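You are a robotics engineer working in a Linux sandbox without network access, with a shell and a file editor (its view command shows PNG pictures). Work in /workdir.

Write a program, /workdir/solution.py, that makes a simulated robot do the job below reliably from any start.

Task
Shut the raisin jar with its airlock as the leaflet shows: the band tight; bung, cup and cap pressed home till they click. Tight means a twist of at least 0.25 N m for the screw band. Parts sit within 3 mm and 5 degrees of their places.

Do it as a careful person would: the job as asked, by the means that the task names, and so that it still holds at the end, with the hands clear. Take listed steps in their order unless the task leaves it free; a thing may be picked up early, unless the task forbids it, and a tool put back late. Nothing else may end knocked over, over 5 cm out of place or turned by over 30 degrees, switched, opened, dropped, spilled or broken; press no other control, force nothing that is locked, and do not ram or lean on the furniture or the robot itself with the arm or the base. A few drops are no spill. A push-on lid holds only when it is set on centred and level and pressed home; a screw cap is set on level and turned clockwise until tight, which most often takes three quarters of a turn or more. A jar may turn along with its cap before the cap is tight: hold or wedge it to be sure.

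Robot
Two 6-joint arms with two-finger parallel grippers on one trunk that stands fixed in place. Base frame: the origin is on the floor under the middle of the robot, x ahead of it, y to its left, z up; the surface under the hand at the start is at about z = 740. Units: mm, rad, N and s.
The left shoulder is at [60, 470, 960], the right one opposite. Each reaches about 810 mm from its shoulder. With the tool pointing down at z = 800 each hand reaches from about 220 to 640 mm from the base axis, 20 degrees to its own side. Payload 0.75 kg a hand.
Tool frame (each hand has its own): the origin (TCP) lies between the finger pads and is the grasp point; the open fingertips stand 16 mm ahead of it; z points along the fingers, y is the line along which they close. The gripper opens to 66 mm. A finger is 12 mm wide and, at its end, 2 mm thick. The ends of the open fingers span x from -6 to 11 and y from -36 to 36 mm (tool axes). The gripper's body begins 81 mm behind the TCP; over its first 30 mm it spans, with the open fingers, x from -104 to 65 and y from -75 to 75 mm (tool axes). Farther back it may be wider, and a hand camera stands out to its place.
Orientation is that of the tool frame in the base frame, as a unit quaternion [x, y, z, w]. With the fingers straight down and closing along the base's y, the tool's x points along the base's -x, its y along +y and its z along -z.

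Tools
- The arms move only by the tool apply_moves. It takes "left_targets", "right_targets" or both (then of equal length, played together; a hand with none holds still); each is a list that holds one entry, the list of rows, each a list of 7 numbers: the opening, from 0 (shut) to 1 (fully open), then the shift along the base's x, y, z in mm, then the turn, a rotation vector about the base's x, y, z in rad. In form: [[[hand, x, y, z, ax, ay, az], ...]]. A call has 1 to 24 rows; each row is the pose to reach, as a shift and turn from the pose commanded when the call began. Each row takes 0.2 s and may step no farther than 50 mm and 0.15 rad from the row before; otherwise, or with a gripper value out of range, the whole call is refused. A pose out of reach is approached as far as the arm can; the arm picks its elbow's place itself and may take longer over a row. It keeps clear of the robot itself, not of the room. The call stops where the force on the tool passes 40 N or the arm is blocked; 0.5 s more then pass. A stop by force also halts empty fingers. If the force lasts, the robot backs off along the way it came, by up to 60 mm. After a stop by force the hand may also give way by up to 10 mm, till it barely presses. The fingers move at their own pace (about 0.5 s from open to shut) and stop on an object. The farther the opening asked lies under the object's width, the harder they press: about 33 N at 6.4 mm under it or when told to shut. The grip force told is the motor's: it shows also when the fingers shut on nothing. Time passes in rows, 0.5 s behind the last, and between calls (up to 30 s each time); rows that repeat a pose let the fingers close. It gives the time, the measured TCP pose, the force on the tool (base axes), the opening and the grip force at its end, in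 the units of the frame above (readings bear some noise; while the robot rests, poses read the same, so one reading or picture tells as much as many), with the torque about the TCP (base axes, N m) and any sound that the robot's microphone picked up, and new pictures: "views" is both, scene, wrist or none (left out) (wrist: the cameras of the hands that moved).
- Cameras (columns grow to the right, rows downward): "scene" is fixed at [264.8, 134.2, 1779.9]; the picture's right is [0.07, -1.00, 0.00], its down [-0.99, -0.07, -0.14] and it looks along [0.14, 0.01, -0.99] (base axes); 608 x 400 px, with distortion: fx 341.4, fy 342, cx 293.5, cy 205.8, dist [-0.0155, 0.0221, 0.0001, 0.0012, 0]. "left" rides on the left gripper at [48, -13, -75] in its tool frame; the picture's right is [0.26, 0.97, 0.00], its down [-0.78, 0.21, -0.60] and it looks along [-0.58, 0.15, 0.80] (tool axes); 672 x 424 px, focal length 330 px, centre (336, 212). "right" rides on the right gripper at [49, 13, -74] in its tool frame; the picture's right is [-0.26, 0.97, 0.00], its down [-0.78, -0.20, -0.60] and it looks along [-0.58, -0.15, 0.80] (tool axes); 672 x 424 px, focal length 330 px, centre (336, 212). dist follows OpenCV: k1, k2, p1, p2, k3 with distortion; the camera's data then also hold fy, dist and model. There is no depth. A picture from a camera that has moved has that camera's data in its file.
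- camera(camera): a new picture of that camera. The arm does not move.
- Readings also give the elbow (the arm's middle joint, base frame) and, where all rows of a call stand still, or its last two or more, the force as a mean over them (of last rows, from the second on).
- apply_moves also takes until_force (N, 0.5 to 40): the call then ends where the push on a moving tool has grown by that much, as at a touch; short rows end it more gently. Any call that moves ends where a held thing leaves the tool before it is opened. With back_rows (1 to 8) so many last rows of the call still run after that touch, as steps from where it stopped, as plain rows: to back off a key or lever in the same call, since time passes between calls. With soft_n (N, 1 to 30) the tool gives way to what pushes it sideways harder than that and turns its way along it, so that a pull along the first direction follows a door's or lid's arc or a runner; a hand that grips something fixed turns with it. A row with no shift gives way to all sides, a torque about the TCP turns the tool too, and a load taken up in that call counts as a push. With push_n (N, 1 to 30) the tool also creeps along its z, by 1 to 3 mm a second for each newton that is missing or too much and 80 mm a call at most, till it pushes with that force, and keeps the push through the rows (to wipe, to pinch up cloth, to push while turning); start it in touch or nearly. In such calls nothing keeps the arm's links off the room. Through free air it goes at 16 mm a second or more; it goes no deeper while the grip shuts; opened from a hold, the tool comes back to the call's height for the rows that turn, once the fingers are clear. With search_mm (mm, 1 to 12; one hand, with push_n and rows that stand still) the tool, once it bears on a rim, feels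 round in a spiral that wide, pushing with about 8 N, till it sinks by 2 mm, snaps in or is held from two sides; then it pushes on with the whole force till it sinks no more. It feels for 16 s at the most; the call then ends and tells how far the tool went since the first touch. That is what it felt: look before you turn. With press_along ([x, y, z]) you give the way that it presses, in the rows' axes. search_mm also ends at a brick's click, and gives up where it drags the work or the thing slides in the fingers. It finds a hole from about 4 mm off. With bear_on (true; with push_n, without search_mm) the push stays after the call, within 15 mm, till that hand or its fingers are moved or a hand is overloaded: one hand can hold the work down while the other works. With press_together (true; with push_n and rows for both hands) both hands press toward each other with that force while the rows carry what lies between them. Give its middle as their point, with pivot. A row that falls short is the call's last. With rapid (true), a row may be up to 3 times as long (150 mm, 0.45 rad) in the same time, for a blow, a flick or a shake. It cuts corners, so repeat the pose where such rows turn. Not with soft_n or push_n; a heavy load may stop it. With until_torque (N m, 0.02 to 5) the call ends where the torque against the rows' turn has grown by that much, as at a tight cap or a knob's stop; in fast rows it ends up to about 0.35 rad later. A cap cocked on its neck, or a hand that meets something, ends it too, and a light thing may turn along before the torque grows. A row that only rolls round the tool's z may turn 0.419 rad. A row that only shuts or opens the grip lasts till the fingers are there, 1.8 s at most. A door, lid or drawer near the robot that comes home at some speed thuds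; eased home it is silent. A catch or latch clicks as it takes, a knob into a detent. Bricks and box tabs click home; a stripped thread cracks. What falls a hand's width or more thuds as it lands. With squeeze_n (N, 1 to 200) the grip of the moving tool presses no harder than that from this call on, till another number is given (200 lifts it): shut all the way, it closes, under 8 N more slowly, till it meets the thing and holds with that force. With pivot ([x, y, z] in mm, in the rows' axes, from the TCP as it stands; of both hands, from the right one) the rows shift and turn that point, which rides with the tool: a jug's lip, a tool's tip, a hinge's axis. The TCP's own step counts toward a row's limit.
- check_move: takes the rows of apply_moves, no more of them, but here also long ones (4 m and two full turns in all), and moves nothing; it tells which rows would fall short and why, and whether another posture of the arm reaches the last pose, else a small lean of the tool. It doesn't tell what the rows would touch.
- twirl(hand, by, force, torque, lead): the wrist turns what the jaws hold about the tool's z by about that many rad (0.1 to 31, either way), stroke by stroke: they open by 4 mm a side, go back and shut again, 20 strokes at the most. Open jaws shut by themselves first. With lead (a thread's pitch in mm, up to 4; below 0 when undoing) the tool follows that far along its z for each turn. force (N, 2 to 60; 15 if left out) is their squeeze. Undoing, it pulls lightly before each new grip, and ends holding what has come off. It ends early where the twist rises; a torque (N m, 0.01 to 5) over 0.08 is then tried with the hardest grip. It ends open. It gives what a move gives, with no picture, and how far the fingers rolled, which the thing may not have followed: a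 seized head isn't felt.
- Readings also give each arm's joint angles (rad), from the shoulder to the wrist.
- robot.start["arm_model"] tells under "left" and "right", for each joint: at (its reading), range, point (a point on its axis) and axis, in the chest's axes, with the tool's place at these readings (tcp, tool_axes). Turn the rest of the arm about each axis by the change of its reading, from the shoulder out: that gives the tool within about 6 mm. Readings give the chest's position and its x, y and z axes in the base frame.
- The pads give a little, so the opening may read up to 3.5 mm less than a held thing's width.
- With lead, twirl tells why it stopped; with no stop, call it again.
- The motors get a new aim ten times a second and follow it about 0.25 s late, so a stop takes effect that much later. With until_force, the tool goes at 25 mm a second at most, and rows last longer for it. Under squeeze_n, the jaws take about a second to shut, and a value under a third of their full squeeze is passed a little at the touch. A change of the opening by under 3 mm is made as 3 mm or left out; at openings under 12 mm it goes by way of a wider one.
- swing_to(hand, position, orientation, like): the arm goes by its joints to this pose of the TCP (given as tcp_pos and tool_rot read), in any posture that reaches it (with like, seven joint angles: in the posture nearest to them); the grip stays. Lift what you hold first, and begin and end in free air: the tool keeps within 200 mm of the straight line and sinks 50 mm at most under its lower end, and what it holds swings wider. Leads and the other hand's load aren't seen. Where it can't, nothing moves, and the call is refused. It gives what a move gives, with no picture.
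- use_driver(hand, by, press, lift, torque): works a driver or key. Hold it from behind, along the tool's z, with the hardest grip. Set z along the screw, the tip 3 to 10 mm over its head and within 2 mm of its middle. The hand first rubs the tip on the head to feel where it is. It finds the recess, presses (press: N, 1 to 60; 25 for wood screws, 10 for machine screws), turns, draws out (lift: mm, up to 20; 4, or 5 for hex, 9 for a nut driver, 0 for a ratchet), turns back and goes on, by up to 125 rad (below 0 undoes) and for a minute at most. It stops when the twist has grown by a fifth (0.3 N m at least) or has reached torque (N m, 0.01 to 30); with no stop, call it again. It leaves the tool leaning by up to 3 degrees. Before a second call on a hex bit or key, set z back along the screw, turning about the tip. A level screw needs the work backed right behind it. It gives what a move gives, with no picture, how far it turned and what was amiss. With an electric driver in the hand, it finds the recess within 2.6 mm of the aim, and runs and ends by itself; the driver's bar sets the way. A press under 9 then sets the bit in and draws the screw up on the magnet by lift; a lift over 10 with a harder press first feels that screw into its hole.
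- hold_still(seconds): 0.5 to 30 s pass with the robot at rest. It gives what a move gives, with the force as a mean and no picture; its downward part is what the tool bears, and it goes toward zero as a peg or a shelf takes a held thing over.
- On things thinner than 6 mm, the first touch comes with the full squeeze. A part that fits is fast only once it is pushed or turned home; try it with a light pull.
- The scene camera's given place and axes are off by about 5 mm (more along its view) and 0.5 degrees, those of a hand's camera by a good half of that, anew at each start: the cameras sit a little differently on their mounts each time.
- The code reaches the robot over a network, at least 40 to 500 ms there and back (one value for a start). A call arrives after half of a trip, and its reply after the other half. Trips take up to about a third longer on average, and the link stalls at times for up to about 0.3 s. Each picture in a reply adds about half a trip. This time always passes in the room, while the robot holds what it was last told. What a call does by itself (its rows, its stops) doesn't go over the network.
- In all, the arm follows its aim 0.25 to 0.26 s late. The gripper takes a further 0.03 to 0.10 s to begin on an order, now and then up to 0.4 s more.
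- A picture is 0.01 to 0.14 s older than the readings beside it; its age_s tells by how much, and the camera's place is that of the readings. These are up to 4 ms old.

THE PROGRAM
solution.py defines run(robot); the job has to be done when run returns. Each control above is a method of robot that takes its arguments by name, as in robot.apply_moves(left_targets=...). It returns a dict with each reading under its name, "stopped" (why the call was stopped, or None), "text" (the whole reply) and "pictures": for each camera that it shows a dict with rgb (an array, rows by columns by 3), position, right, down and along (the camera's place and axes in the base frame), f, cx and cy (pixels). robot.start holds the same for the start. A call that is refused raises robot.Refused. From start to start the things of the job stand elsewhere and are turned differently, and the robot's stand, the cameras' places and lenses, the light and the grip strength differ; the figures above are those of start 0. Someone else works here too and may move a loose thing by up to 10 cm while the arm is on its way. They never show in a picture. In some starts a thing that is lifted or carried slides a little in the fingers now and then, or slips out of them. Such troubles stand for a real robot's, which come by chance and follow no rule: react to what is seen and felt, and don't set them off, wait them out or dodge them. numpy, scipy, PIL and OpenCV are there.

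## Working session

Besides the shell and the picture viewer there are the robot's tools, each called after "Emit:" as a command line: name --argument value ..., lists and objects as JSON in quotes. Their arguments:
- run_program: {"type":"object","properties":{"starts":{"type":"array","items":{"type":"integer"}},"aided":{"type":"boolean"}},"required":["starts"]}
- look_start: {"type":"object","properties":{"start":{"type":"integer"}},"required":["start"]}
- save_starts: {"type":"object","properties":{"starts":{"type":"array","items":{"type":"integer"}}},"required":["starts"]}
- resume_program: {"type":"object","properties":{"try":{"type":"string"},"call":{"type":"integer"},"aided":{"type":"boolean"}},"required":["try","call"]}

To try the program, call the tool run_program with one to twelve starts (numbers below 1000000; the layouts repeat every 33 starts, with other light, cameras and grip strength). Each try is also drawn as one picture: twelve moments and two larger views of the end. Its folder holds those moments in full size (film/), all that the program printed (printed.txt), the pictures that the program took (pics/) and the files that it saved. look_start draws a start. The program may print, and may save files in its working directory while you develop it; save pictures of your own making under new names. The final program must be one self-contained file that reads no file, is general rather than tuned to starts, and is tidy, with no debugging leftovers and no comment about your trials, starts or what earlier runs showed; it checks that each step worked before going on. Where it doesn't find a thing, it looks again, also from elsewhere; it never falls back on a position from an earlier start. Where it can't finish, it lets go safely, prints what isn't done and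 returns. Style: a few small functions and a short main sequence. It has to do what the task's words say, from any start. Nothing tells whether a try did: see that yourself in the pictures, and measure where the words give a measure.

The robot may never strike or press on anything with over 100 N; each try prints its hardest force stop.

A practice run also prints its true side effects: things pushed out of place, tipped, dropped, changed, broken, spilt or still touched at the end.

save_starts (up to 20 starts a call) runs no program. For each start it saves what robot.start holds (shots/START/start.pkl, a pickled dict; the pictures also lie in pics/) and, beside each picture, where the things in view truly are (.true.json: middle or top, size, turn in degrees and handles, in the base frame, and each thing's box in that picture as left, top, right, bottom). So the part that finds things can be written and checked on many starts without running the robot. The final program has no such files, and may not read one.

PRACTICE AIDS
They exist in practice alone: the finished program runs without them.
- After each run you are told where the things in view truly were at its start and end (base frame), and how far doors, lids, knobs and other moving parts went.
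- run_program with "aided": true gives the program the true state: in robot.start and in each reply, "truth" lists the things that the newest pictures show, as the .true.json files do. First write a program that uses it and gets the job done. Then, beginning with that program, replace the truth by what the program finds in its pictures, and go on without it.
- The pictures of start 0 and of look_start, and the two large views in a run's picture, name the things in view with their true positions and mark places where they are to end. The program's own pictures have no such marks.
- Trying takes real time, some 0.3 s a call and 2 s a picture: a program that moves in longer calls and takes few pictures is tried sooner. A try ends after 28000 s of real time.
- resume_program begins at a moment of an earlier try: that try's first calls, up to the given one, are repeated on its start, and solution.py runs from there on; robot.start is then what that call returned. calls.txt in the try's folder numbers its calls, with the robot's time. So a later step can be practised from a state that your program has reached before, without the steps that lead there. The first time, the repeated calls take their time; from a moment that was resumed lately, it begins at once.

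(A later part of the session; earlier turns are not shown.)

```bash
cd /workdir && cat build.sh && wc -l src/*.py && cat src/a_motion.py && cat src/j_steps.py
```

```text
#!/bin/bash
# build.sh final | dev | resume RUN CALL
cd /workdir; cat src/[a-z]_*.py > tmp/clean.py; cp tmp/clean.py solution.py
[ "$1" = final ] && exit
[ -f src/zz.py ] && cat src/zz.py >> solution.py
R=None; [ "$1" = resume ] && R="('$2', $3)"
cat >> solution.py <<F


import sys; sys.path.insert(0, '/workdir')
import harness
_run = run
def run(robot): harness.drive(globals(), _run, robot, $R)
F
  166 src/a_motion.py
   39 src/b_parts.py
   53 src/c_view.py
   57 src/d_find.py
  131 src/e_fit.py
   79 src/f_hand.py
   77 src/g_plan.py
  172 src/h_bench.py
  314 src/i_grasp.py
  381 src/j_steps.py
 1469 total
from collections import namedtuple
from copy import copy
from functools import cached_property
from heapq import heappop, heappush

import cv2
import numpy as np
from scipy.linalg import block_diag
from scipy.spatial import cKDTree
from scipy.spatial.transform import Rotation as Rot

UP = np.array([0., 0, 1])
TABLE = 740.
SHOULDER = {'left': np.array([60., 470, 960]), 'right': np.array([60., -470, 960])}
UPPER, FORE, HAND = np.hypot(60, 300), 300., 200.
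JAWS = 66.


class Setback(Exception):
    """A step didn't work, and has to be begun again."""


def unit(v):
    v = np.asarray(v, float)
    return v / np.maximum(np.linalg.norm(v, axis=-1, keepdims=True), 1e-9)


def turn(vector):
    return Rot.from_rotvec(vector).as_matrix()


def rotvec(R):
    return Rot.from_matrix(R).as_rotvec()


def rz(a):
    c, s = np.cos(a), np.sin(a)
    return np.array([[c, -s, 0], [s, c, 0], [0, 0, 1]])


def ry(a):
    c, s = np.cos(a), np.sin(a)
    return np.array([[c, 0, s], [0, 1, 0], [-s, 0, c]])


def between(a, b):
    """The shortest rotation that takes direction a to direction b."""
    return turn(unit(np.cross(a, b)) * np.arccos(np.clip(a @ b, -1, 1)))


def tool_rot(heading, tilt=0.):
    """Fingers down, leaning out along the heading by tilt, with the camera behind them."""
    return rz(heading) @ ry(np.pi - tilt)


def bearing(side, p):
    return np.arctan2(p[1] - SHOULDER[side][1], p[0] - SHOULDER[side][0])


def fk(side, q):
    fore = rz(q[0]) @ ry(q[1] + q[2])
    R = fore @ rz(q[3]) @ ry(q[4]) @ rz(q[5])
    return SHOULDER[side] + UPPER * (rz(q[0]) @ ry(q[1]))[:, 2] + FORE * fore[:, 2] + HAND * R[:, 2], R


def ik(side, p, R):
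    w = p - HAND * R[:, 2] - SHOULDER[side]
    bend = np.arccos(np.clip((w @ w - UPPER ** 2 - FORE ** 2) / (2 * UPPER * FORE), -1, 1))
    waist = np.arctan2(w[1], w[0])
    lift = np.arctan2(np.hypot(w[0], w[1]), w[2]) - np.arctan2(FORE * np.sin(bend), UPPER + FORE * np.cos(bend))
    M = (rz(waist) @ ry(lift + bend)).T @ R
    s = 1 if M[0, 2] >= 0 else -1
    return np.array([waist, lift, bend, np.arctan2(s * M[1, 2], s * M[0, 2]),
                     s * np.arccos(np.clip(M[2, 2], -1, 1)), np.arctan2(s * M[2, 1], -s * M[2, 0])])


def jacobian(side, p, R):
    """How each joint (columns) shifts and turns the tool in this pose."""
    q = ik(side, p, R)
    p, R = fk(side, q)
    return np.array([np.r_[p1 - p, rotvec(R1 @ R.T)] for p1, R1 in (fk(side, q + 1e-4 * e) for e in np.eye(6))]).T * 1e4


class Arm:
    """One arm. `pos` and `rot` are read from it, `aim` is the pose it was last told to take."""
    RUN_UP = np.array([.018, .038, .025, .022, -.022, .022])
    USUAL_LAG = np.array([-.005, .008, .006, -.003, .003, -.003])
    STIFFNESS = np.array([150e3, 216e3, 200e3, 60e3, 89e3, 20e3])

    def __init__(self, robot, side):
        self.robot, self.side, self.opening, self.lag, self.clicked = robot, side, 1., self.USUAL_LAG, False
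        self.mirror = -1 if side == 'left' else 1
        self.note(robot.start)
        self.aim, self.adrift, self.settled = (self.pos, self.rot), True, self.pos

    def note(self, reply):
        self.pos = np.array(reply[self.side + '_tcp_pos'])
        self.rot = Rot.from_quat(reply[self.side + '_tool_rot']).as_matrix()
        self.width = reply[self.side + '_gripper_width']
        self.twist = -self.rot[:, 2] @ reply[self.side + '_torque']
        self.clicked |= any(sound in str(reply.get('heard')) for sound in ('snap', 'click'))
        return reply

    def play(self, poses, **how):
        p0, R0 = self.aim
        rows = [[self.opening, *map(float, p - p0), *map(float, rotvec(R @ R0.T))] for p, R in poses]
        reply = self.note(self.robot.apply_moves(**{self.side + '_targets': [rows]}, **how))
        if np.linalg.norm(self.pos - poses[-1][0]) > 60:
            reply['stopped'] = reply['stopped'] or 'the arm fell short'
        self.aim = (self.pos, self.rot) if reply['stopped'] else poses[-1]
        self.adrift = self.adrift or bool(reply['stopped'])
        return reply

    def follow(self, poses, step=40.):
        path = [self.aim]
        for p, R in poses:
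            p0, R0 = path[-1]
            swing = rotvec(R @ R0.T)
            n = int(max(np.linalg.norm(p - p0) / step, np.linalg.norm(swing) / .14)) + 1
            path += [(p0 + (p - p0) * i / n, turn(swing * i / n) @ R0) for i in range(1, n + 1)]
        for i in range(1, len(path), 24):
            if why := self.play(path[i:i + 24])['stopped']:
                raise Setback(why.split(';')[0])

    def shift(self, by, step=12.):
        self.follow([(self.aim[0] + by, self.aim[1])], step)

    def advance(self, by, give=4.5):
        """Move so far in short steps, or till the hand falls behind its aim by `give` mm, as at a touch. Gives the way left."""
        goal, way, lead = self.pos + by, unit(by), self.aim[0] - self.pos
        while True:
            left, lag = (goal - self.pos) @ way, (self.aim[0] - self.pos - lead) @ way
            if left < .8:
                return 0.
            if lag > give:
                self.shift((1 - lag) * way)
                return left
            self.shift(min(left, give + 1.5 - lag) * way + .5 * (goal - self.pos - left * way), 3.5)

    def jaws(self, width, **how):
        self.opening = float(np.clip(width / JAWS, 0, 1))
        self.play([self.aim], **how)

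    def swing(self, p, R):
        q = ik(self.side, p, R) * [self.mirror, 1, 1, self.mirror, 1, self.mirror] + np.array([0, -1, 1, 0, 0, 0]) * np.arctan2(60, 300)
        reply = self.note(self.robot.swing_to(hand=self.side, position=p.tolist(), orientation=Rot.from_matrix(R).as_quat().tolist(), like=np.insert(q, 2, 0).tolist()))
        self.aim, self.adrift = (self.pos, self.rot) if reply['stopped'] else (p, R), bool(reply['stopped'])
        if reply['stopped']:
            raise Setback(reply['stopped'].split(';')[0])

    def settle(self, p, R, within=.8, tries=3):
        """Come down to a pose with every joint running the same way each time, so that its friction cancels."""
        for _ in range(tries):
            q = ik(self.side, p, R) - self.lag
            if self.adrift:
                self.swing(*fk(self.side, q - self.RUN_UP))
            self.follow([fk(self.side, q - share * self.RUN_UP) for share in (1, 1, .6, .3, .1, 0)])
            lag = np.clip(ik(self.side, self.pos, self.rot) - q, self.USUAL_LAG - .03, self.USUAL_LAG + .03)
            self.lag = self.lag + (lag - self.lag) * (.5 if np.linalg.norm(p - self.settled) < 25 else .9)
            self.settled = p
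            if np.linalg.norm((p - self.pos) * [1, 1, .3]) < within:
                break

    def pressing(self, p, R, force):
        """The aim with which the soft joints push with this force when the tool is held at p, R."""
        return fk(self.side, ik(self.side, p, R) + force @ jacobian(self.side, p, R)[:3] / self.STIFFNESS)


def blocked(bench, site):
    """The parts that could not be taken in their turn if the jar stood at this site."""
    return {name for i, name in enumerate(ENTER) if name not in bench.mounted and not any(grasps(bench.supposing(list(ENTER)[:i], jar=site), name))}


def jar_site(bench):
    """Where the jar should stand, for a hand to work on it from straight above and get at every part: (place, grasp, parts in the way)."""
    jar, parts = bench.things['jar'].pos, set(bench.loose()) - {'jar'}
    places = np.vstack([jar, table_grid((260, 620), (-320, 320), 20)])
    cost, in_way, near = .012 * np.linalg.norm(places - jar, axis=1) + 3., {}, np.min([distance(s, places) for s in SHOULDER], 0)
    cost += 100 * ((bench.room(places, PARTS) < 55) | (near > 530)) + .015 * abs(near - 480)
    for name in parts:
        at, radius = centre(name, bench.things[name]), PARTS[name].radius
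        in_way[name] = (from_line(at, jar, places) < radius + 52) | (np.linalg.norm(places - at, axis=1) < radius + 66)
        lean = np.min([np.maximum(distance(s, places) - 540, distance(s, at) - 585) for s in SHOULDER], 0)
        cost += in_way[name] * (100 if name == 'block' else 2.5) + (name != 'block') * np.clip(lean / 100, 0, 2) ** 2 / 2
        in_way[name][0] = False
    cost[0] = 0 if near[0] < 555 else 100
    holds, fixed, best = list(kinds(grasps(bench, 'jar'))), {n for n in parts - {'block'} if not any(grasps(bench, n))}, (100,)
    for i in np.argsort(cost)[:40]:
        if cost[i] >= best[0]:
            break
        grasp = hold_for(bench, 'jar', places[i], holds)
        lane = {name for name in parts if in_way[name][i]}
        if (grasp or i == 0) and not lane & fixed:
            stuck = blocked(bench, places[i]) - lane
            best = min(best, (cost[i] + 2.5 * len(stuck) + 15 * len(stuck & fixed), i, grasp, sorted(lane | stuck - fixed)))
    if len(best) == 1:
        raise Setback('the jar cannot be brought into reach')
    return places[best[1]], best[2] if best[1] else None, best[3]


def bring_jar(bench):
    """Move the jar and the parts round it, as far as need be."""
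    site, grasp, in_way = jar_site(bench)
    if in_way:
        set_aside(bench, in_way[0], site)
    elif grasp:
        slide(bench, 'jar', grasp, site)
    else:
        bench.site = site


AT_FIRST = [((14, 14, 7), .04), ((22, 22, 14), .05)]


def see_held(hand, view, slack):
    """The held part's pose. It can slide and turn between the fingers, by about `slack` mm or more."""
    name, held = hand.held
    bounds = [((s, .25 * s + .6, s), (.02 + .005 * s, .015 + .014 * s, .025)) for s in (1, 4, 9) if s >= slack]
    pose = fit_wider(view, part_shape(name), hand.world(held), bounds, max(.3, .8 * held.quality), hand.rot)
    if pose.quality < .13:
        raise Setback(f'the {name} has shifted in the fingers')
    hand.held, view.solids = (name, hand.local(pose)), [(PARTS[name].tubes, pose)]
    return pose


def see_jar(view, mounted, guess, bounds=AT_FIRST):
    """The jar's pose. Its glass shows so faintly that the weight is the better guide, as long as that is all there is on it."""
    if mounted != ['weight']:
        return fit_wider(view, jar_shape(mounted), guess, bounds, .3)
    weight = fit_wider(view, part_shape('weight'), moved_up(guess, PARTS['weight'].seat), bounds, .3)
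    return fit(view, jar_shape(mounted), moved_up(weight, -PARTS['weight'].seat), 1.5, .015)._replace(quality=weight.quality)


def see_both(bench, hand, *guesses, first=False):
    """The held part and the jar by it, from one picture."""
    view, bounds = hand.look(), [((8, 8, 6), .02) if 'seal' in bench.mounted else ((12, 12, 9), .03)]
    pose = see_held(hand, view, 4 if first else 1)
    jar = max((see_jar(view, bench.mounted, guess, AT_FIRST if first else bounds) for guess in guesses), key=lambda jar: jar.quality)
    if jar.quality < (.19 if first else .14):
        raise Setback('the jar is not where it was')
    return pose, jar


def beside(bench, hand, R):
    """Hold the part beside the jar's mouth, in line with its axis, and see where the jar stands."""
    name, top, jar = hand.held[0], top_of(bench.mounted), bench.things['jar']
    for look, clear in enumerate((28, 14, 14)):
        held = hand.held[1]
        R = between(R @ held.axis, jar.axis) @ R
        asides = [-30 * unit(R[:, 2] * [1, 1, 0])] if name == 'cup' else [R[:, 1] * (aside * hand.mirror + held.pos[1]) for aside in (52, -52)]
        target = max(jar.pos + (top + clear) * jar.axis + asides, key=lambda target: min(.42, ik(hand.side, target - R @ held.pos, R)[2]))
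        if look:
            hand.settle(target - R @ held.pos, R, 2, 1)
        else:
            p, R = hand.told(target - R @ held.pos, R)
            carry(bench, hand, p, R)
            jar = hand.expect(jar)
        pose, jar = see_both(bench, hand, jar, first=not look)
        hand.learn(jar, bench.things['jar'], 115, 5, .008)
        if np.linalg.norm(np.cross(pose.axis, jar.axis)) < .022:
            break
    return jar, R


ENTER = dict(weight=92, seal=112, disc=115, band=112, bung=127, cup=132, bell=189, cap=200)
PLAY = dict(weight=12, seal=16, disc=12, band=9, bung=5, cup=6, bell=8, cap=4)


def insert(bench, hand, R):
    """Bring the held part over the jar, line it up by sight and lower it into its seat."""
    name, above = hand.held[0], top_of(bench.mounted) + 8
    for each in bench.hands:
        each.clicked = False
    jar, R = beside(bench, hand, R)
    unhidden = jar
    for attempt in range(12):
        aside = rz(2.4 * attempt)[:, 0] * .55 * max(0, attempt - 1) ** .5
        for look in range(4):
            R = between(R @ hand.held[1].axis, jar.axis) @ R
            hand.settle(jar.pos + above * jar.axis + aside - R @ hand.held[1].pos, R, .7, 3)
            pose, jar = see_both(bench, hand, jar, unhidden)
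            error = jar.pos + ENTER[name] * jar.axis + aside - pose.pos
            if np.linalg.norm(np.cross(error, jar.axis)) < 1:
                break
        hand.advance(error - jar.axis * (name != 'bell') * 7)
        if hand.clicked:
            return
        pose, jar = see_both(bench, hand, jar, unhidden)
        if (pose.pos - jar.pos) @ jar.axis - ENTER[name] < PLAY[name] and off_axis(pose, jar) < 7:
            return
        hand.shift(hand.up * 25)
    raise Setback(f'the {name} does not go in')


def press(hand, forces):
    """Push straight down, harder each time, till something snaps in."""
    (p, R), start, before = hand.aim, hand.pos, hand.clicked
    for force in forces:
        here = p + hand.up * ((hand.pos - start) @ hand.up)
        hand.follow([hand.pressing(here, R, -force * hand.up)], step=2.5)
        if hand.clicked and not before:
            break
    hand.follow([(p + hand.up * ((hand.pos - start) @ hand.up + 7), R)], step=5)


def way_to_jar(bench, name):
    """A grasp by which a part can be taken and stood upright on the jar, and the tool's turn there; or None."""
    seat, posts = bench.things['jar'].pos + UP * (ENTER[name] + 15 * (name == 'weight')), bench.posts('jar')
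    for grasp in kinds(grasp for grasp in grasps(bench, name) if failures(bench, grasp.hand, grasp.rot) < 2):
        if grasp.grip is not BY_STEM and grasp.held.axis[0] > dict(seal=-.45, cup=.82, bell=-.3, cap=-.3).get(name, -.55):
            upright, far = between(grasp.rot @ grasp.held.axis, UP) @ grasp.rot, seat + 12 * rz(bearing(grasp.hand.side, seat))[:, 0]
            R = best_spin(grasp.hand, grasp.held, upright, far, grasp.grip.release, posts + [*(far - seat)[:2], 0, 0], 50)
            if R is not None:
                return grasp, R


def put_on(bench, hand, R):
    name = hand.held[0]
    insert(bench, hand, R)
    if name == 'band':
        press(hand, (10,))
    let_go(hand)
    bench.mounted.append(name)


def mount(bench, name):
    """Take a part from the table and put it in its place on the jar."""
    way = not fallen(name, bench.things[name]) and way_to_jar(bench, name)
    if not way:
        return set_aside(bench, name, bench.things['jar'].pos)
    pick(bench, name, way[0])
    put_on(bench, way[0].hand, way[1])


def look_down(bench, name, roll=0.):
    """See the jar's topmost part from straight above, the fingers open: the part's pose and the tool's turn."""
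    hand, part, known = bench.screwer, PARTS[name], bench.things['jar']
    over, R = raised(hand.side, *hand.told(known.pos + (top_of(bench.mounted) + 46) * UP, tool_rot(bearing(hand.side, known.pos)) @ rz(roll)))
    hand.jaws(JAWS)
    if np.linalg.norm(hand.pos - over) > 60:
        travel(hand, over, R, bench.posts())
    hand.follow(sweep(hand.side, hand.aim, (over + UP * 15, R)))
    hand.settle(over, R, 3, 1)
    view, jar, bounds = bench.look(hand), hand.expect(known), [((14, 14, 7), .06), ((12, 12, 5), .16), ((22, 22, 10), .05)]
    if name in ('weight', 'cup', 'bell', 'cap'):
        jar, bounds = see_jar(view, bench.mounted, jar), [(2, .02), (5, .08)]
    pose = fit_wider(view, part_shape(name), Pose(jar.pos + part.seat * jar.axis, jar.axis), bounds, .44 if name in ('seal', 'disc', 'cap') else .33)
    if pose.quality < .2 or not shows(view, name, pose):
        bench.doubt(name)
        raise Setback(f'the {name} is not to be seen on the jar')
    bench.things['jar'] = Pose(centre(name, hand.expect(pose, -1)))
    return pose, R


def see_seated(bench, name):
    """Make sure that a part which only has to lie in its place does so."""
    look_down(bench, name)
    return True


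def reseat(bench, name, pose, R):
    """Lift a part that lies askew on the jar by its high side, and put it in again."""
    hand, grip = bench.screwer, GRIPS[name]
    pose, R = look_down(bench, name, max(np.linspace(-2.6, 2.6, 14), key=lambda roll: hand.mirror * (R @ rz(roll))[:, 1] @ (pose.axis - hand.up)))
    hand.jaws(grip.opening)
    take(bench, name, Grasp(hand, grip, R, None), pose, R, 20 * hand.up)
    bench.mounted.remove(name)
    put_on(bench, hand, R)


def on_the_rim(hand, seal, known):
    """Whether the seal lies so far off the jar's mouth that the open fingers would not go round both."""
    view = hand.look()
    view.solids = [(PARTS['seal'].tubes, seal)]
    guesses = hand.expect(known), Pose(seal.pos - PARTS['seal'].seat * hand.up, hand.up)
    jar = max((see_jar(view, ['weight'], guess) for guess in guesses), key=lambda jar: jar.quality)
    return jar.quality > .22 and off_axis(seal, jar) > 7.5


def true_up(bench, name):
    """Centre the seal or the disc by shutting the fingers round it and the jar's neck, which is as wide, from two sides."""
    hand, known = bench.screwer, bench.things['jar']
    pose, R = look_down(bench, name)
    for _ in range(0 if name == 'seal' and on_the_rim(hand, pose, known) else 2):
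        reach_for(bench, hand, name, Grip(110 - PARTS[name].seat, point=(0, 0, 14)), pose, R, 26 * hand.up)
        for roll in (0, 1.57):
            hand.follow([(hand.aim[0], R @ rz(roll))])
            hand.jaws(0, squeeze_n=12)
            hand.jaws(JAWS)
        hand.shift(hand.up * 45)
        pose, R = look_down(bench, name)
        if np.linalg.norm(np.cross(pose.axis, hand.up)) < .045:
            return True
    reseat(bench, name, pose, R)


def stroke(hand):
    """Turn the gripped band clockwise, pressing the jar on the table: how far it went, and whether it is tight."""
    (p, R), start = hand.aim, hand.pos
    p1, R1 = hand.pressing(p, R, -21 * hand.up)
    hand.follow([(p1, R1)], step=3)
    for turned in np.arange(1, 10) * .6:
        hand.follow([(p1 - hand.up * .6 * turned, R1 @ rz(turned))])
        sunk, twist = (start - hand.pos) @ hand.up, hand.twist
        if twist > .42 or sunk > 10:
            break
    hand.follow([(p + hand.up * (7 - sunk), R @ rz(turned - .03))], step=5)
    return turned, twist > .42 and sunk < 13


def screw(bench, name):
    """Turn the band till it is tight, and still is when gripped anew."""
    hand = bench.screwer
    for attempt in range(14):
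        band, R = look_down(bench, name, -2.7 + .1 * (attempt % 3))
        hand.learn(band, bench.things['jar'], 0, 1000, .008)
        reach_for(bench, hand, name, GRIPS[name]._replace(height=12), band, between(-R[:, 2], hand.up) @ R, 24 * hand.up)
        shut_on(hand, name, GRIPS[name])
        turned, tight = stroke(hand)
        hand.jaws(JAWS)
        hand.shift(hand.up * 55)
        if tight and turned < 1:
            return True
    raise Setback('the band does not get tight')


def press_home(bench, name):
    """Press the topmost part down with the fingertips till it clicks."""
    hand, top = bench.screwer, PARTS[name].tubes[-1][3]
    pose, R = look_down(bench, name)
    hand.jaws(dict(bung=14, cup=16, cap=18)[name], squeeze_n=200)
    reach_for(bench, hand, name, Grip(top + 4, point=(2.6, 0, 16)), pose, R, 6 * hand.up)
    if not (lower(hand, 19) or bench.clicked):
        bench.doubt(name)
        raise Setback(f'the {name} is not to be felt on the jar')
    press(hand, (8, 13, 18) if bench.clicked else (8, 13, 18, 22, 26, 29, 32))
    hand.shift(hand.up * 40)
    if not bench.clicked:
        raise Setback(f'the {name} does not click')
    return True


def look_around(bench, names):
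    """Look for things with the hands' cameras, from two places each."""
    for hand in bench.hands:
        for x, heading in ((300, .5), (470, 1.4)):
            travel(hand, np.array([x, -230. * hand.mirror, 1010]), tool_rot(heading * hand.mirror), bench.posts())
            for width in 0, JAWS:
                hand.jaws(width)
                view = bench.look(hand)
                for name in names:
                    known, pose = bench.things[name], bench.seek(view, name, .7)
                    if pose.quality > known.quality:
                        bench.things[name] = known._replace(quality=pose.quality) if known.quality > .25 and apart(name, known, pose) < 40 else pose
        bench.park()
    bench.lost = set()


def found(bench, name):
    if lost := bench.lost | ({name} if bench.things[name].quality < .25 else set()):
        look_around(bench, lost)
    return bench.things[name].quality > .17 / (1 + bench.doubted.count(name))


def clear_away(bench):
    """Put back what a setback has left in a hand, and take the hands out of the way."""
    for hand in bench.hands:
        if hand.held and not holds(hand, hand.grasp.grip):
            name, held = hand.held
            hand.held, bench.things[name] = None, resting(name, centre(name, hand.expect(hand.world(held), -1)), UP)
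            bench.upset.add(name)
            if name != 'jar' and np.linalg.norm(centre(name, bench.things[name]) - bench.things['jar'].pos) < 35:
                bench.mounted.append(name)
        elif hand.held and hand.held[0] in ('jar', 'block'):
            lower(hand, 50)
            let_go(hand)
        elif hand.held:
            put_down(bench, hand, hand.grasp.rot, bench.things[hand.held[0]].pos)
        if not hand.opening:
            hand.jaws(hand.width + 10)
        if hand.pos[2] < TABLE + 50:
            hand.shift(-30 * hand.rot[:, 2])
    bench.park()
    return True


def get_ready(bench):
    """Check the hands' cameras, take the arms out of the scene camera's way, and find the things."""
    eye = np.array(bench.robot.start['pictures']['scene']['position'])
    for hand in bench.hands:
        for roll in (0, .4, -.4):
            hand.swing(hand.rest[0], hand.rest[1] @ rz(roll))
            if hand.calibrate():
                break
        rests = [hand.aside(*way) for way in ((.35, 256), (.75, 256), (1.15, 256), (1.55, 256), (1.2, 560), (1.55, 560), (1.9, 440))]
        hand.rest = rests[np.argmin([hiding(hand.side, *rest, eye) + .004 * i for i, rest in enumerate(rests)])]
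    bench.park()
    bench.survey()
    if unsure := [name for name in PARTS if bench.things[name].quality < (.25 if name in ('jar', 'band') else .48)]:
        look_around(bench, unsure)
    return True


FINISH = dict(weight=see_seated, seal=true_up, disc=true_up, band=screw, bung=press_home, cup=press_home, bell=see_seated, cap=press_home)


def work_on(bench, name):
    """Look at the table and do the next thing that this part needs. True when it is on the jar and fast."""
    clear_away(bench)
    bench.survey()
    if not found(bench, 'jar'):
        raise Setback('the jar is not to be found')
    if name in bench.mounted:
        return FINISH[name](bench, name)
    if 'band' not in bench.mounted and (bench.site is None or np.linalg.norm(bench.site - bench.things['jar'].pos) > 30):
        bring_jar(bench)
    elif found(bench, name):
        mount(bench, name)
    else:
        bench.mounted.append(name)
        raise Setback(f'the {name} is not on the table')
    bench.tried, bench.daring = [], 0


def persist(step, bench, *names):
    """Repeat a step till it is done, or has gone wrong too often."""
    setbacks = 0
    for _ in range(24):
        try:
            if step(bench, *names):
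                return True
        except (Setback, bench.robot.Refused) as why:
            print(why)
            setbacks += 1
            if setbacks > 7:
                break
    return False


def run(robot):
    bench, undone = Bench(robot), list(FINISH)
    persist(get_ready, bench)
    while undone and persist(work_on, bench, undone[0]):
        undone.pop(0)
    persist(clear_away, bench)
    if undone:
        print('Not done:', ', '.join(undone))
```

```bash
cd /workdir && cat src/h_bench.py src/b_parts.py && cat harness.py
```

```text
def middle(name):
    """How far along its axis a thing's middle lies."""
    return dict(cup=52, jar=100).get(name, PARTS[name].height / 2)


def centre(name, pose):
    return np.r_[(pose.pos + middle(name) * pose.axis)[:2], TABLE]


def apart(name, a, b):
    return np.linalg.norm(centre(name, a) - centre(name, b))


def tilt_of(axis):
    return np.arctan2(np.hypot(*axis[:2]), axis[2])


def heading_of(axis):
    return np.arctan2(axis[1], axis[0])


def touching(name, place, tilt, heading):
    """The pose of a part that touches the table, its middle over this place."""
    axis = rz(heading) @ ry(tilt) @ UP
    low = min([0] + [z * np.cos(tilt) - r * np.sin(tilt) for _, r, *ends in PARTS[name].tubes for z in ends])
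    return Pose(place - middle(name) * axis * [1, 1, 0] - low * UP, axis)


def resting(name, place, axis):
    """The pose in which a part comes to rest that is let go with its axis so."""
    return touching(name, place, min(np.radians(RESTS[name]), key=lambda tilt: abs(tilt - tilt_of(axis))), heading_of(axis))


def fallen(name, pose):
    return name != 'cup' and pose.axis[2] < .9


def top_of(mounted):
    """The height of the jar with these parts on it."""
    return max([118] + [PARTS[n].seat + PARTS[n].tubes[-1][3] for n in mounted])


def distance(side, places):
    return np.linalg.norm((places - SHOULDER[side])[..., :2], axis=-1)


def from_line(places, a, b):
    """How far places lie from the stretch between a and b."""
    t = np.clip(((places - a) * (b - a)).sum(-1) / (((b - a) ** 2).sum(-1) + 1e-9), 0, 1)
    return np.linalg.norm(places - a - t[..., None] * (b - a), axis=-1)


def hiding(side, p, R, eye):
    """How much of the table the arm hides from the eye in this pose."""
    joints = [SHOULDER[side], elbow_of(side, p, R), p - HAND * R[:, 2], p]
    arm = np.linspace(joints[:-1], joints[1:], 6).reshape(-1, 1, 3)
    return (from_line(arm, eye, table_grid((240, 680), (-340, 360), 40)).min(0) < 80).mean()


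class Bench:
    """What is known of the table: where things lie, what is on the jar, and where the top is bare."""
    PLACES = table_grid((170, 780), (-420, 440), 3)
    CELLS = table_grid((130, 820), (-470, 490), 8)
    TRUNK = [176 - 1e5, 0, 1e5, 848]

    def __init__(self, robot):
        self.robot, self.hands = robot, [Hand(robot, side) for side in SHOULDER]
        self.things, self.mounted, self.site, self.first, self.nudged, self.daring = {}, [], None, None, False, 0
        self.misses, self.tried, self.doubted, self.upset, self.lost = {name: [] for name in PARTS}, [], [], set(), set()

    @property
    def screwer(self):
        return min(self.hands, key=lambda hand: distance(hand.side, self.things['jar'].pos))

    @property
    def clicked(self):
        return any(hand.clicked for hand in self.hands)

    def park(self):
        for hand in self.hands:
            if np.linalg.norm(hand.pos - hand.rest[0]) > 40:
                travel(hand, *hand.rest, self.posts())
                hand.swing(*hand.rest)

    def survey(self):
        """Find everything that is still on the table. What else is seen there is clutter."""
        view = View(self.robot.camera(camera='scene')['pictures']['scene']).tint(table_grid((330, 620), (-200, 330), 6))
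        self.first = self.first or view
        changed = cv2.dilate(np.uint8(cv2.blur(abs(view.tints - self.first.tints).max(2), (3, 3)) > .1), np.ones((5, 5)))
        taken = view.at(bare(view.tints) * view.open * (view.edge_maps.max(0) < .62), view.project(self.CELLS)) < .2
        self.free = self.CELLS[~taken]
        for name in self.loose():
            self.stirred = view.at(changed | (view.open == 0), view.project(self.PLACES + UP * 8)) > 0
            self.notice(view, name)
            pose, top = self.things[name], top_of(self.mounted + self.doubted) if name == 'jar' else PARTS[name].height
            shade = view.eye + (centre(name, pose) + UP * top - view.eye) * (view.eye[2] - TABLE) / (view.eye[2] - TABLE - top)
            taken &= from_line(self.CELLS, centre(name, pose), shade) > PARTS[name].radius + 14
            if name == 'jar':
                view.cover(pose.pos + np.vstack([circle(26, 40), circle(28, 130), circle(14, top)]))
        self.clutter = self.CELLS[taken]

    def look(self, hand):
        """A picture from a hand, with its colours set against the bare table's."""
        view = hand.look()
        return view.tint(self.free[~hidden(self.free, view.eye, [(0, 55, 0, 130)], self.things['jar'])])

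    def loose(self):
        return [name for name in PARTS if name not in self.mounted]

    def doubt(self, name):
        """A part that is twice not seen on the jar has to be looked for on the table again."""
        self.doubted.append(name)
        if self.doubted.count(name) % 2 == 0:
            self.mounted.remove(name)
            self.upset.add(name)
            self.things[name] = self.things[name]._replace(quality=0)

    def supposing(self, mounted, **places):
        other = copy(self)
        other.things, other.mounted = {**self.things, **{name: Pose(place) for name, place in places.items()}}, mounted
        return other

    def seek(self, view, name, elsewhere):
        """Where a thing seems to be. Places count less where it wasn't and nothing has changed, where another thing is, or close looks have missed it."""
        looks, weights = [PARTS[name]], np.ones(len(self.PLACES))
        for other in set(self.loose()) & set(self.things):
            pose = self.things[other]
            away = np.linalg.norm(self.PLACES - centre(other, pose), axis=1)
            if other == name:
                weights[~self.stirred & (away > 25)] *= elsewhere
            else:
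                weights[away < 10 + (16 if other == 'cup' else PARTS[other].radius)] *= 1 - .85 * min(pose.quality, 1)
        if len(self.misses[name]) > 1:
            weights *= cKDTree(self.misses[name]).query(self.PLACES, 2)[0][:, 1] > 18
        if name == 'jar':
            lids = [PARTS[lid] for names in (self.mounted, self.doubted) for lid in [n for n in names if PARTS[n].seat < 120][-1:]]
            looks += [looks[0]._replace(colour=lid.colour, gloss=lid.gloss, patches=[(r, z + lid.seat) for r, z in lid.patches]) for lid in lids]
        score, place, heading = max((spot(view, look, self.PLACES, weights, name == 'jar') for look in looks), key=lambda find: find[0])
        return resting(name, place, -rz(heading)[:, 0] if name == 'cup' else UP)._replace(quality=min(score, 1))

    def notice(self, view, name):
        """Take a thing's place from the scene picture, unless it is better known from a hand, or it is hidden there now."""
        known, pose = self.things.get(name), self.seek(view, name, .5 if self.misses[name] else .2)
        exact = known and known.quality > 1 and apart(name, known, pose) < 28
        unseen = known and known.quality > .25 and pose.quality < .2 and not self.misses[name]
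        if not (exact or unseen):
            self.things[name] = pose

    def stirred_at(self, name):
        return self.stirred[np.linalg.norm(self.PLACES - centre(name, self.things[name]), axis=1) < 8].any()

    def posts(self, but=None):
        """What stands in the way, as upright posts (x, y, radius, top)."""
        rows, top = [], top_of(self.mounted)
        for name in set(self.loose()) & set(self.things) - {but}:
            pose = self.things[name]
            if name == 'jar':
                tiers = [(0, 41, 98), (0, 31, min(top, 133)), (0, 20, top)]
            else:
                tiers = [(10, 9, 24), (38, 17, 32), (64, 17, 32)] if name == 'cup' else [(middle(name), PARTS[name].radius, PARTS[name].tubes[-1][3])]
            rows += [[*(pose.pos + z * pose.axis)[:2], r, TABLE + h] for z, r, h in tiers]
        if but and not self.daring:
            near = np.linalg.norm(self.clutter - centre(but, self.things[but]), axis=1) < min(PARTS[but].radius + 45, 70)
            rows += [[x, y, 3, TABLE + 18] for x, y, _ in self.clutter[near]]
        return np.array(rows + [self.TRUNK])

    def room(self, places, ignore=()):
        """How far each place lies from the nearest thing on the table, but for those named."""
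        gaps = [np.linalg.norm(places - centre(n, self.things[n]), axis=1) - PARTS[n].radius for n in self.loose() if n not in ignore]
        return np.min(gaps + [cKDTree(self.clutter).query(places)[0]], 0)


Pose = namedtuple('Pose', 'pos axis quality', defaults=(UP, 0.))
Shape = namedtuple('Shape', 'tubes rings domes', defaults=([], []))
Part = namedtuple('Part', 'radius height colour patches tubes seat gloss', defaults=([], 0., .25))
PARTS = {
    'jar': Part(40, 100, (-.64, .02, .09), [(28, 80), (30, 40)]),
    'weight': Part(21, 23, (-.12, -.32, .12), [(8, 11), (16, 10)], [(0, 20.8, .5, 10.4), (0, 7.8, 11, 22.5)], 92),
    'seal': Part(27, 9, (-.29, .41, -.3), [(23, 8)], [(19.4, 22.1, .7, 6), (19.1, 26.7, 6, 9.3)], 112),
    'disc': Part(27, 14, (.18, -.08, .16), [(17, 9), (23, 8)], [(8.6, 18.5, .6, 6), (8, 26.9, 6.1, 9.1), (9.1, 13, 9.2, 21.1)], 115),
    'band': Part(31, 21, (-.3, .06, -.36), [(25.5, 20), (27, 12)], [(28, 30.4, -.3, 18), (19.8, 30.1, 17.8, 21)], 106.5, .42),
    'bung': Part(13, 19, (-.87, -.07, .17), [(8, 15), (5, 8)], [(4.3, 7.7, 1.2, 10.5), (5.5, 12.9, 10.7, 19.3)], 126.5),
    'cup': Part(44, 28, (.04, -.125, .2), [(9, 16)], [(0, 4.1, 1.2, 15), (0, 7.4, 15, 22), (0, 15.9, 28.2, 50.1), (13.4, 15.9, 51, 76)], 131),
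    'bell': Part(10, 30, (-.28, -.66, .55), [(5, 24), (5, 10)], [(0, 9.6, .4, 29.5)], 173),
    'cap': Part(19.5, 12, (-.5, .78, .13), [(6, 11), (14, 9)], [(0, 19.2, .3, 11.8)], 198.5),
    'block': Part(24, 20, (-.5, .16, -.05), [(10, 20), (19, 12)], [(4.1, 23.9, .4, 20)])}
RESTS = dict(weight=(0, 90, 138, 180), seal=(0, 180), disc=(0, 140, 180), band=(0, 90, 180), bung=(0, 62, 180), cup=(90,),
             bell=(0, 90, 180), cap=(0, 90, 180), jar=(0,), block=(0,))
FLAT = 'weight', 'seal', 'disc', 'band', 'cap', 'block', 'jar'
GLASS = [[(40.3, 40), (40.4, 84), (38, 90.5), (34.2, 98.3)], [(37.4, 40), (37.6, 83), (31, 96.5)]]


def moved_up(pose, by):
    return Pose(pose.pos + by * pose.axis, pose.axis)


def off_axis(pose, other):
    return np.linalg.norm(np.cross(pose.pos - other.pos, other.axis))


def part_shape(name):
    return Shape(PARTS[name].tubes)


def jar_shape(mounted):
    """The jar with the parts that are on it."""
    tubes = [(ri, ro, lo + PARTS[n].seat, hi + PARTS[n].seat) for n in mounted if n not in ('weight', 'bell') for ri, ro, lo, hi in PARTS[n].tubes]
    mouth, raisins = [(23.2, 118, 1.9)], [(12.9, 92, np.pi), (15.8, 91.5, np.pi)]
    return Shape(tubes, [] if tubes else mouth if mounted else mouth + raisins, GLASS)
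"""dev only: records every call, replays a record, logs the solution's functions"""
import pickle, os, sys, time, traceback, numpy as np, cv2
from vis import NAME
np.set_printoptions(precision=1, suppress=True, linewidth=220)
class Done(BaseException): pass
def pack(r):
    r = dict(r); r['pictures'] = {k: dict(p, rgb=cv2.imencode('.png', p['rgb'], [cv2.IMWRITE_PNG_COMPRESSION, 1])[1]) for k, p in (r.get('pictures') or {}).items()}; return r
def unpack(r):
    r = dict(r); r['pictures'] = {k: dict(p, rgb=cv2.imdecode(p['rgb'], 1)) for k, p in r['pictures'].items()}; return r
def load(path):
    out = []
    with open(path, 'rb') as f:
        while True:
            try: out.append(pickle.load(f))
            except Exception: return out
class Proxy:
    def __init__(s, robot, tape=None, upto=0, strict=True):
        s.robot, s.n, s.tape, s.upto, s.T, s.strict = robot, 0, tape, upto, {}, strict
        s.Refused = robot.Refused if robot else type('Refused', (Exception,), {})
        s.start = unpack(tape[0][2]) if tape else robot.start
        s.resumed = robot and not tape and 'left' not in (s.start.get('pictures') or {})
        if s.resumed:
            pics = {k: robot.camera(camera=k) for k in ('left', 'right', 'scene')}; s.start = robot.hold_still(seconds=.5)
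            s.start['pictures'] = {k: r['pictures'][k] for k, r in pics.items()}; s.start['truth'] = [t for r in pics.values() for t in r.get('truth') or []]
        s.fits = open('fits.pkl' if robot else '/workdir/tmp/fits.pkl', 'wb')
        s.rec = open('tape.pkl', 'wb') if robot else None; s.out = open('out.txt', 'w') if robot else open('/workdir/tmp/out.txt', 'w'); s.keep('start', {}, s.start)
    def keep(s, name, k, r):
        if s.rec: pickle.dump((name, k, pack(r)), s.rec); s.rec.flush()
        for t in r.get('truth') or []: s.T[t['name']] = t
    def say(s, *a): print(f'[{s.n}]', *a, file=s.out, flush=True)
    def tr(s, n):
        t = s.T.get(NAME[n]); return f"<{n} {t['centre'][0]:.0f},{t['centre'][1]:.0f} z{t['foot_top_z'][0]:.0f}-{t['foot_top_z'][1]:.0f} yaw{t['yaw']:.0f} tilt{t['tilt']}>" if t else ''
    def __getattr__(s, name):
        def call(**k):
            s.n += 1
            if s.tape and s.n <= s.upto:
                if s.n >= len(s.tape): raise Done
                n0, k0, r = s.tape[s.n]; r = unpack(r)
                if n0 != name or k0.keys() != k.keys(): s.say('DIVERGED', n0, name); raise Done
                for key in k:
                    if 'targets' in key and (np.shape(k0[key]) != np.shape(k[key]) or abs(np.array(k0[key]) - k[key]).max() > .3): s.say('differs')
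            elif s.robot is None: raise Done
            else: r = getattr(s.robot, name)(**k)
            s.keep(name, k, r); return r
        return call
def watch(G, P):
    say = P.say; G['VIEWS'] = []
    def wrap(owner, name, after=None, before=None):
        f = owner[name] if isinstance(owner, dict) else getattr(owner, name)
        def g(*a, **k):
            if before: before(*a, **k)
            r = f(*a, **k)
            if after: after(r, *a, **k)
            return r
        owner.__setitem__(name, g) if isinstance(owner, dict) else setattr(owner, name, g)
    def named(shape):
        for n, p in G['PARTS'].items():
            if p.tubes and list(shape.tubes) == list(p.tubes): return n
        return 'jar'
    def fitted(r, view, shape, guess, reach, *a, **k):
        n = named(shape); top = 118 * (n == 'jar'); at = lambda p: p.pos + top * p.axis
        say(f'  fit {n} r{np.max(reach)}', at(r), 'd', at(r) - at(guess), 'ax', np.degrees(r.axis[:2]) if r.axis[2] > .9 else r.axis.round(2).tolist(), f'q{r.quality:.2f}', P.tr(n))
        new = G.get('LAST') is not view; G['LAST'] = view; png = lambda im: cv2.imencode('.png', im, [cv2.IMWRITE_PNG_COMPRESSION, 1])[1]
        pickle.dump(dict(call=P.n, name=n, who=sys._getframe(2 + (sys._getframe(2).f_code.co_name == 'fit_wider')).f_code.co_name, first=sys._getframe(2).f_locals.get('first'), caller=sys._getframe(3).f_code.co_name, shape=tuple(shape), guess=tuple(guess), args=(reach, *a), pose=tuple(r), solids=[(t, tuple(p)) for t, p in view.solids], truth=P.T.get(NAME[n]),
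                         view=new and dict(rgb=png(view.rgb), open=png(view.open), eye=view.eye, axes=view.axes, f=view.f, mid=view.mid)), P.fits); P.fits.flush()
    def played(r, arm, poses, **how):
        extra = {k: v for k, v in r.items() if not k.startswith(('left', 'right', 'chest')) and k not in ('time_s', 'text', 'stopped', 'truth', 'pictures', 'stops so far')}
        who = sys._getframe(2).f_code.co_name; who2 = sys._getframe(3).f_code.co_name
        if how or r['stopped'] or extra or who2 in ('press', 'screw', 'stroke'):
            say(f"  {who}/{who2} t{r['time_s']}", arm.pos, 'aim', arm.aim[0], 'F', r[arm.side + '_force'], 'T', r[arm.side + '_torque'], f"w{arm.width} q5 {r[arm.side + '_joint angles'][-1]:.2f}", how or '', (r['stopped'] or '')[:90], extra or '')
    def settled(r, arm, p, R, *a, **k): say("  settle err", arm.pos - p, f"{np.degrees(np.linalg.norm(G['rotvec'](arm.rot @ R.T))):.1f}deg")
    def surveyed(r, b, *a):
        say('survey', ' '.join(f"{n}:{p.quality:.2f}" + (f"({np.linalg.norm(G['centre'](n, p)[:2] - P.T[NAME[n]]['centre'][:2]):.0f})" if NAME[n] in P.T else '') for n, p in b.things.items() if n not in b.mounted), *[P.tr(n) for n in ['jar'] + b.mounted[-2:]])
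    wrap(G, 'fit', fitted); wrap(G['Arm'], 'play', played); wrap(G['Arm'], 'settle', settled); wrap(G['Bench'], 'survey', surveyed)
    wrap(G['Hand'], 'calibrate', lambda r, h: say('calibrate', h.side, r, h.askew))
    wrap(G, 'pick', None, lambda b, n, g: say('PICK', n, g.grip.height, g.hand.side, 'q', np.round(G['ik'](g.hand.side, G['grip_at'](g.hand, g.grip, b.things[n], g.rot), g.rot), 2).tolist(), f'tilt {np.degrees(np.arccos(-g.rot[2, 2])):.0f} yz {np.degrees(g.rot[2, 1]):.0f} skew {np.degrees(g.rot[:, 1] @ b.things[n].axis):.0f}'))
    wrap(G, 'jar_site', lambda r, b: say('site', b.things['jar'].pos, '->', r[0], r[1] and r[1].hand.side, r[2]))
    def both(r, b, h, j, *a, **k):
        if k: return
        pose, jar = r; n = h.held[0]; d = G['between'](jar.axis, G['UP']) @ (pose.pos + (G['PARTS'][n].tubes[-1][3] / 2) * pose.axis - jar.pos); t, tj = P.T.get(NAME[n]), P.T.get(NAME['jar'])
        e = np.array(t['centre']) - tj['centre'] + [0, 0, 59] if t and tj else d * np.nan
        say(f'  BOTH {n} rel', d, 'true', e, 'err', G['rz'](-G['bearing'](h.side, h.pos)) @ (d - e), f"tilt {np.degrees(np.linalg.norm(np.cross(pose.axis, jar.axis))):.1f}/{t and t['tilt']} q {pose.quality:.2f} {jar.quality:.2f} z {h.pos[2]:.1f}")
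    wrap(G, 'see_both', both)
    wrap(G['Arm'], 'advance', lambda r, h, by, *a: say(f'  ADV {sys._getframe(2).f_code.co_name} by', by, f'left {r:.1f}', 'at', h.pos))
    wrap(G, 'pick', lambda r, b, n, g: say('  held', g.hand.held[1].pos, np.degrees(g.hand.held[1].axis), g.hand.width))
    for f in ('insert', 'beside', 'screw', 'set_aside', 'press', 'let_go', 'stroke', 'true_up', 'press_home', 'see_seated', 'look_around', 'reseat'):
        if f in G: wrap(G, f, lambda r, *a, f=f, **k: f in ('press', 'screw', 'stroke') and say(f, '->', a[0].clicked if f == 'press' else r), lambda *a, f=f, **k: say(f.upper(), *[x for x in a if isinstance(x, str)]))
    def preload(r, b, robot):
        jar = np.array(P.T[NAME['jar']]['centre']); on = [n for n in ('weight', 'seal', 'disc', 'band', 'bung', 'cup', 'bell', 'cap') if NAME[n] not in P.T or P.T[NAME[n]]['centre'][2] > 825]
        b.mounted = on; b.things['jar'] = G['Pose'](np.r_[jar[:2], 740])
        for n in on[:len(on) - int(os.path.exists('/workdir/tmp/back') and open('/workdir/tmp/back').read())]: del G['FINISH'][n]
        say('PRELOAD', on)
    if P.resumed or 'left_joint angles' in P.start and P.start['time_s'] > 20: wrap(G['Bench'], '__init__', preload)
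    wrap(G['Hand'], 'learn', lambda r, h, seen, known, along, *a: say(f'  LEARN {sys._getframe(2).f_code.co_name} post', (lambda e: np.r_[seen.pos + along * seen.axis - e.pos - along * e.axis, np.degrees(seen.axis - e.axis)[:2]])(h.expect(known)), 'bias', np.degrees(h.bias[:6]), h.bias[6:]))
    def shown(r, v, n, pose):
        ri, ro, _, top = G['PARTS'][n].tubes[-1]; px = v.project(pose.pos + G['circle']((ri + ro) / 2, top) @ G['between'](G['UP'], pose.axis).T); o = v.at(v.open, px) > 0
        say(f'  shows {n} {r}', np.median(v.at(v.tints, px)[o], 0).round(2).tolist(), f"like{G['likeness'](v.at(v.tints, px), G['PARTS'][n].colour, .6, 1.7)[o].mean():.2f}")
    wrap(G, 'shows', shown)
    def looked(r, b, n, *a): say(f'  DOWN {n} tilt {np.degrees(np.linalg.norm(np.cross(r[0].axis, b.screwer.up))):.1f} q{r[0].quality:.2f} z{r[0].pos[2] - b.screwer.expect(b.things["jar"]).pos[2]:.1f}', P.tr(n), P.tr('jar'))
    if 'look_down' in G: wrap(G, 'look_down', looked)
    wrap(G['Hand'], 'look', lambda r, h, *a, **k: sys._getframe(2).f_code.co_name == 'true_up' and say('  SHUT', P.tr(sys._getframe(2).f_locals['name']), P.tr('jar')))
    G['FINISH'].update({n: G[f.__name__] for n, f in G['FINISH'].items()})
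    init = G['Setback'].__init__
    G['Setback'].__init__ = lambda s, why: (say('SETBACK', why), Exception.__init__(s, why))[1]
def drive(G, main, robot, resume=None):
    P = Proxy(robot, load(f'/workdir/runs/{resume[0]}/tape.pkl'), resume[1]) if resume else Proxy(robot)
    watch(G, P)
    try: main(P)
    except Done: pass
    except Exception: P.say(traceback.format_exc()); print(traceback.format_exc()[-600:])
    P.say('END', *[P.tr(n) for n in NAME]); return P
```

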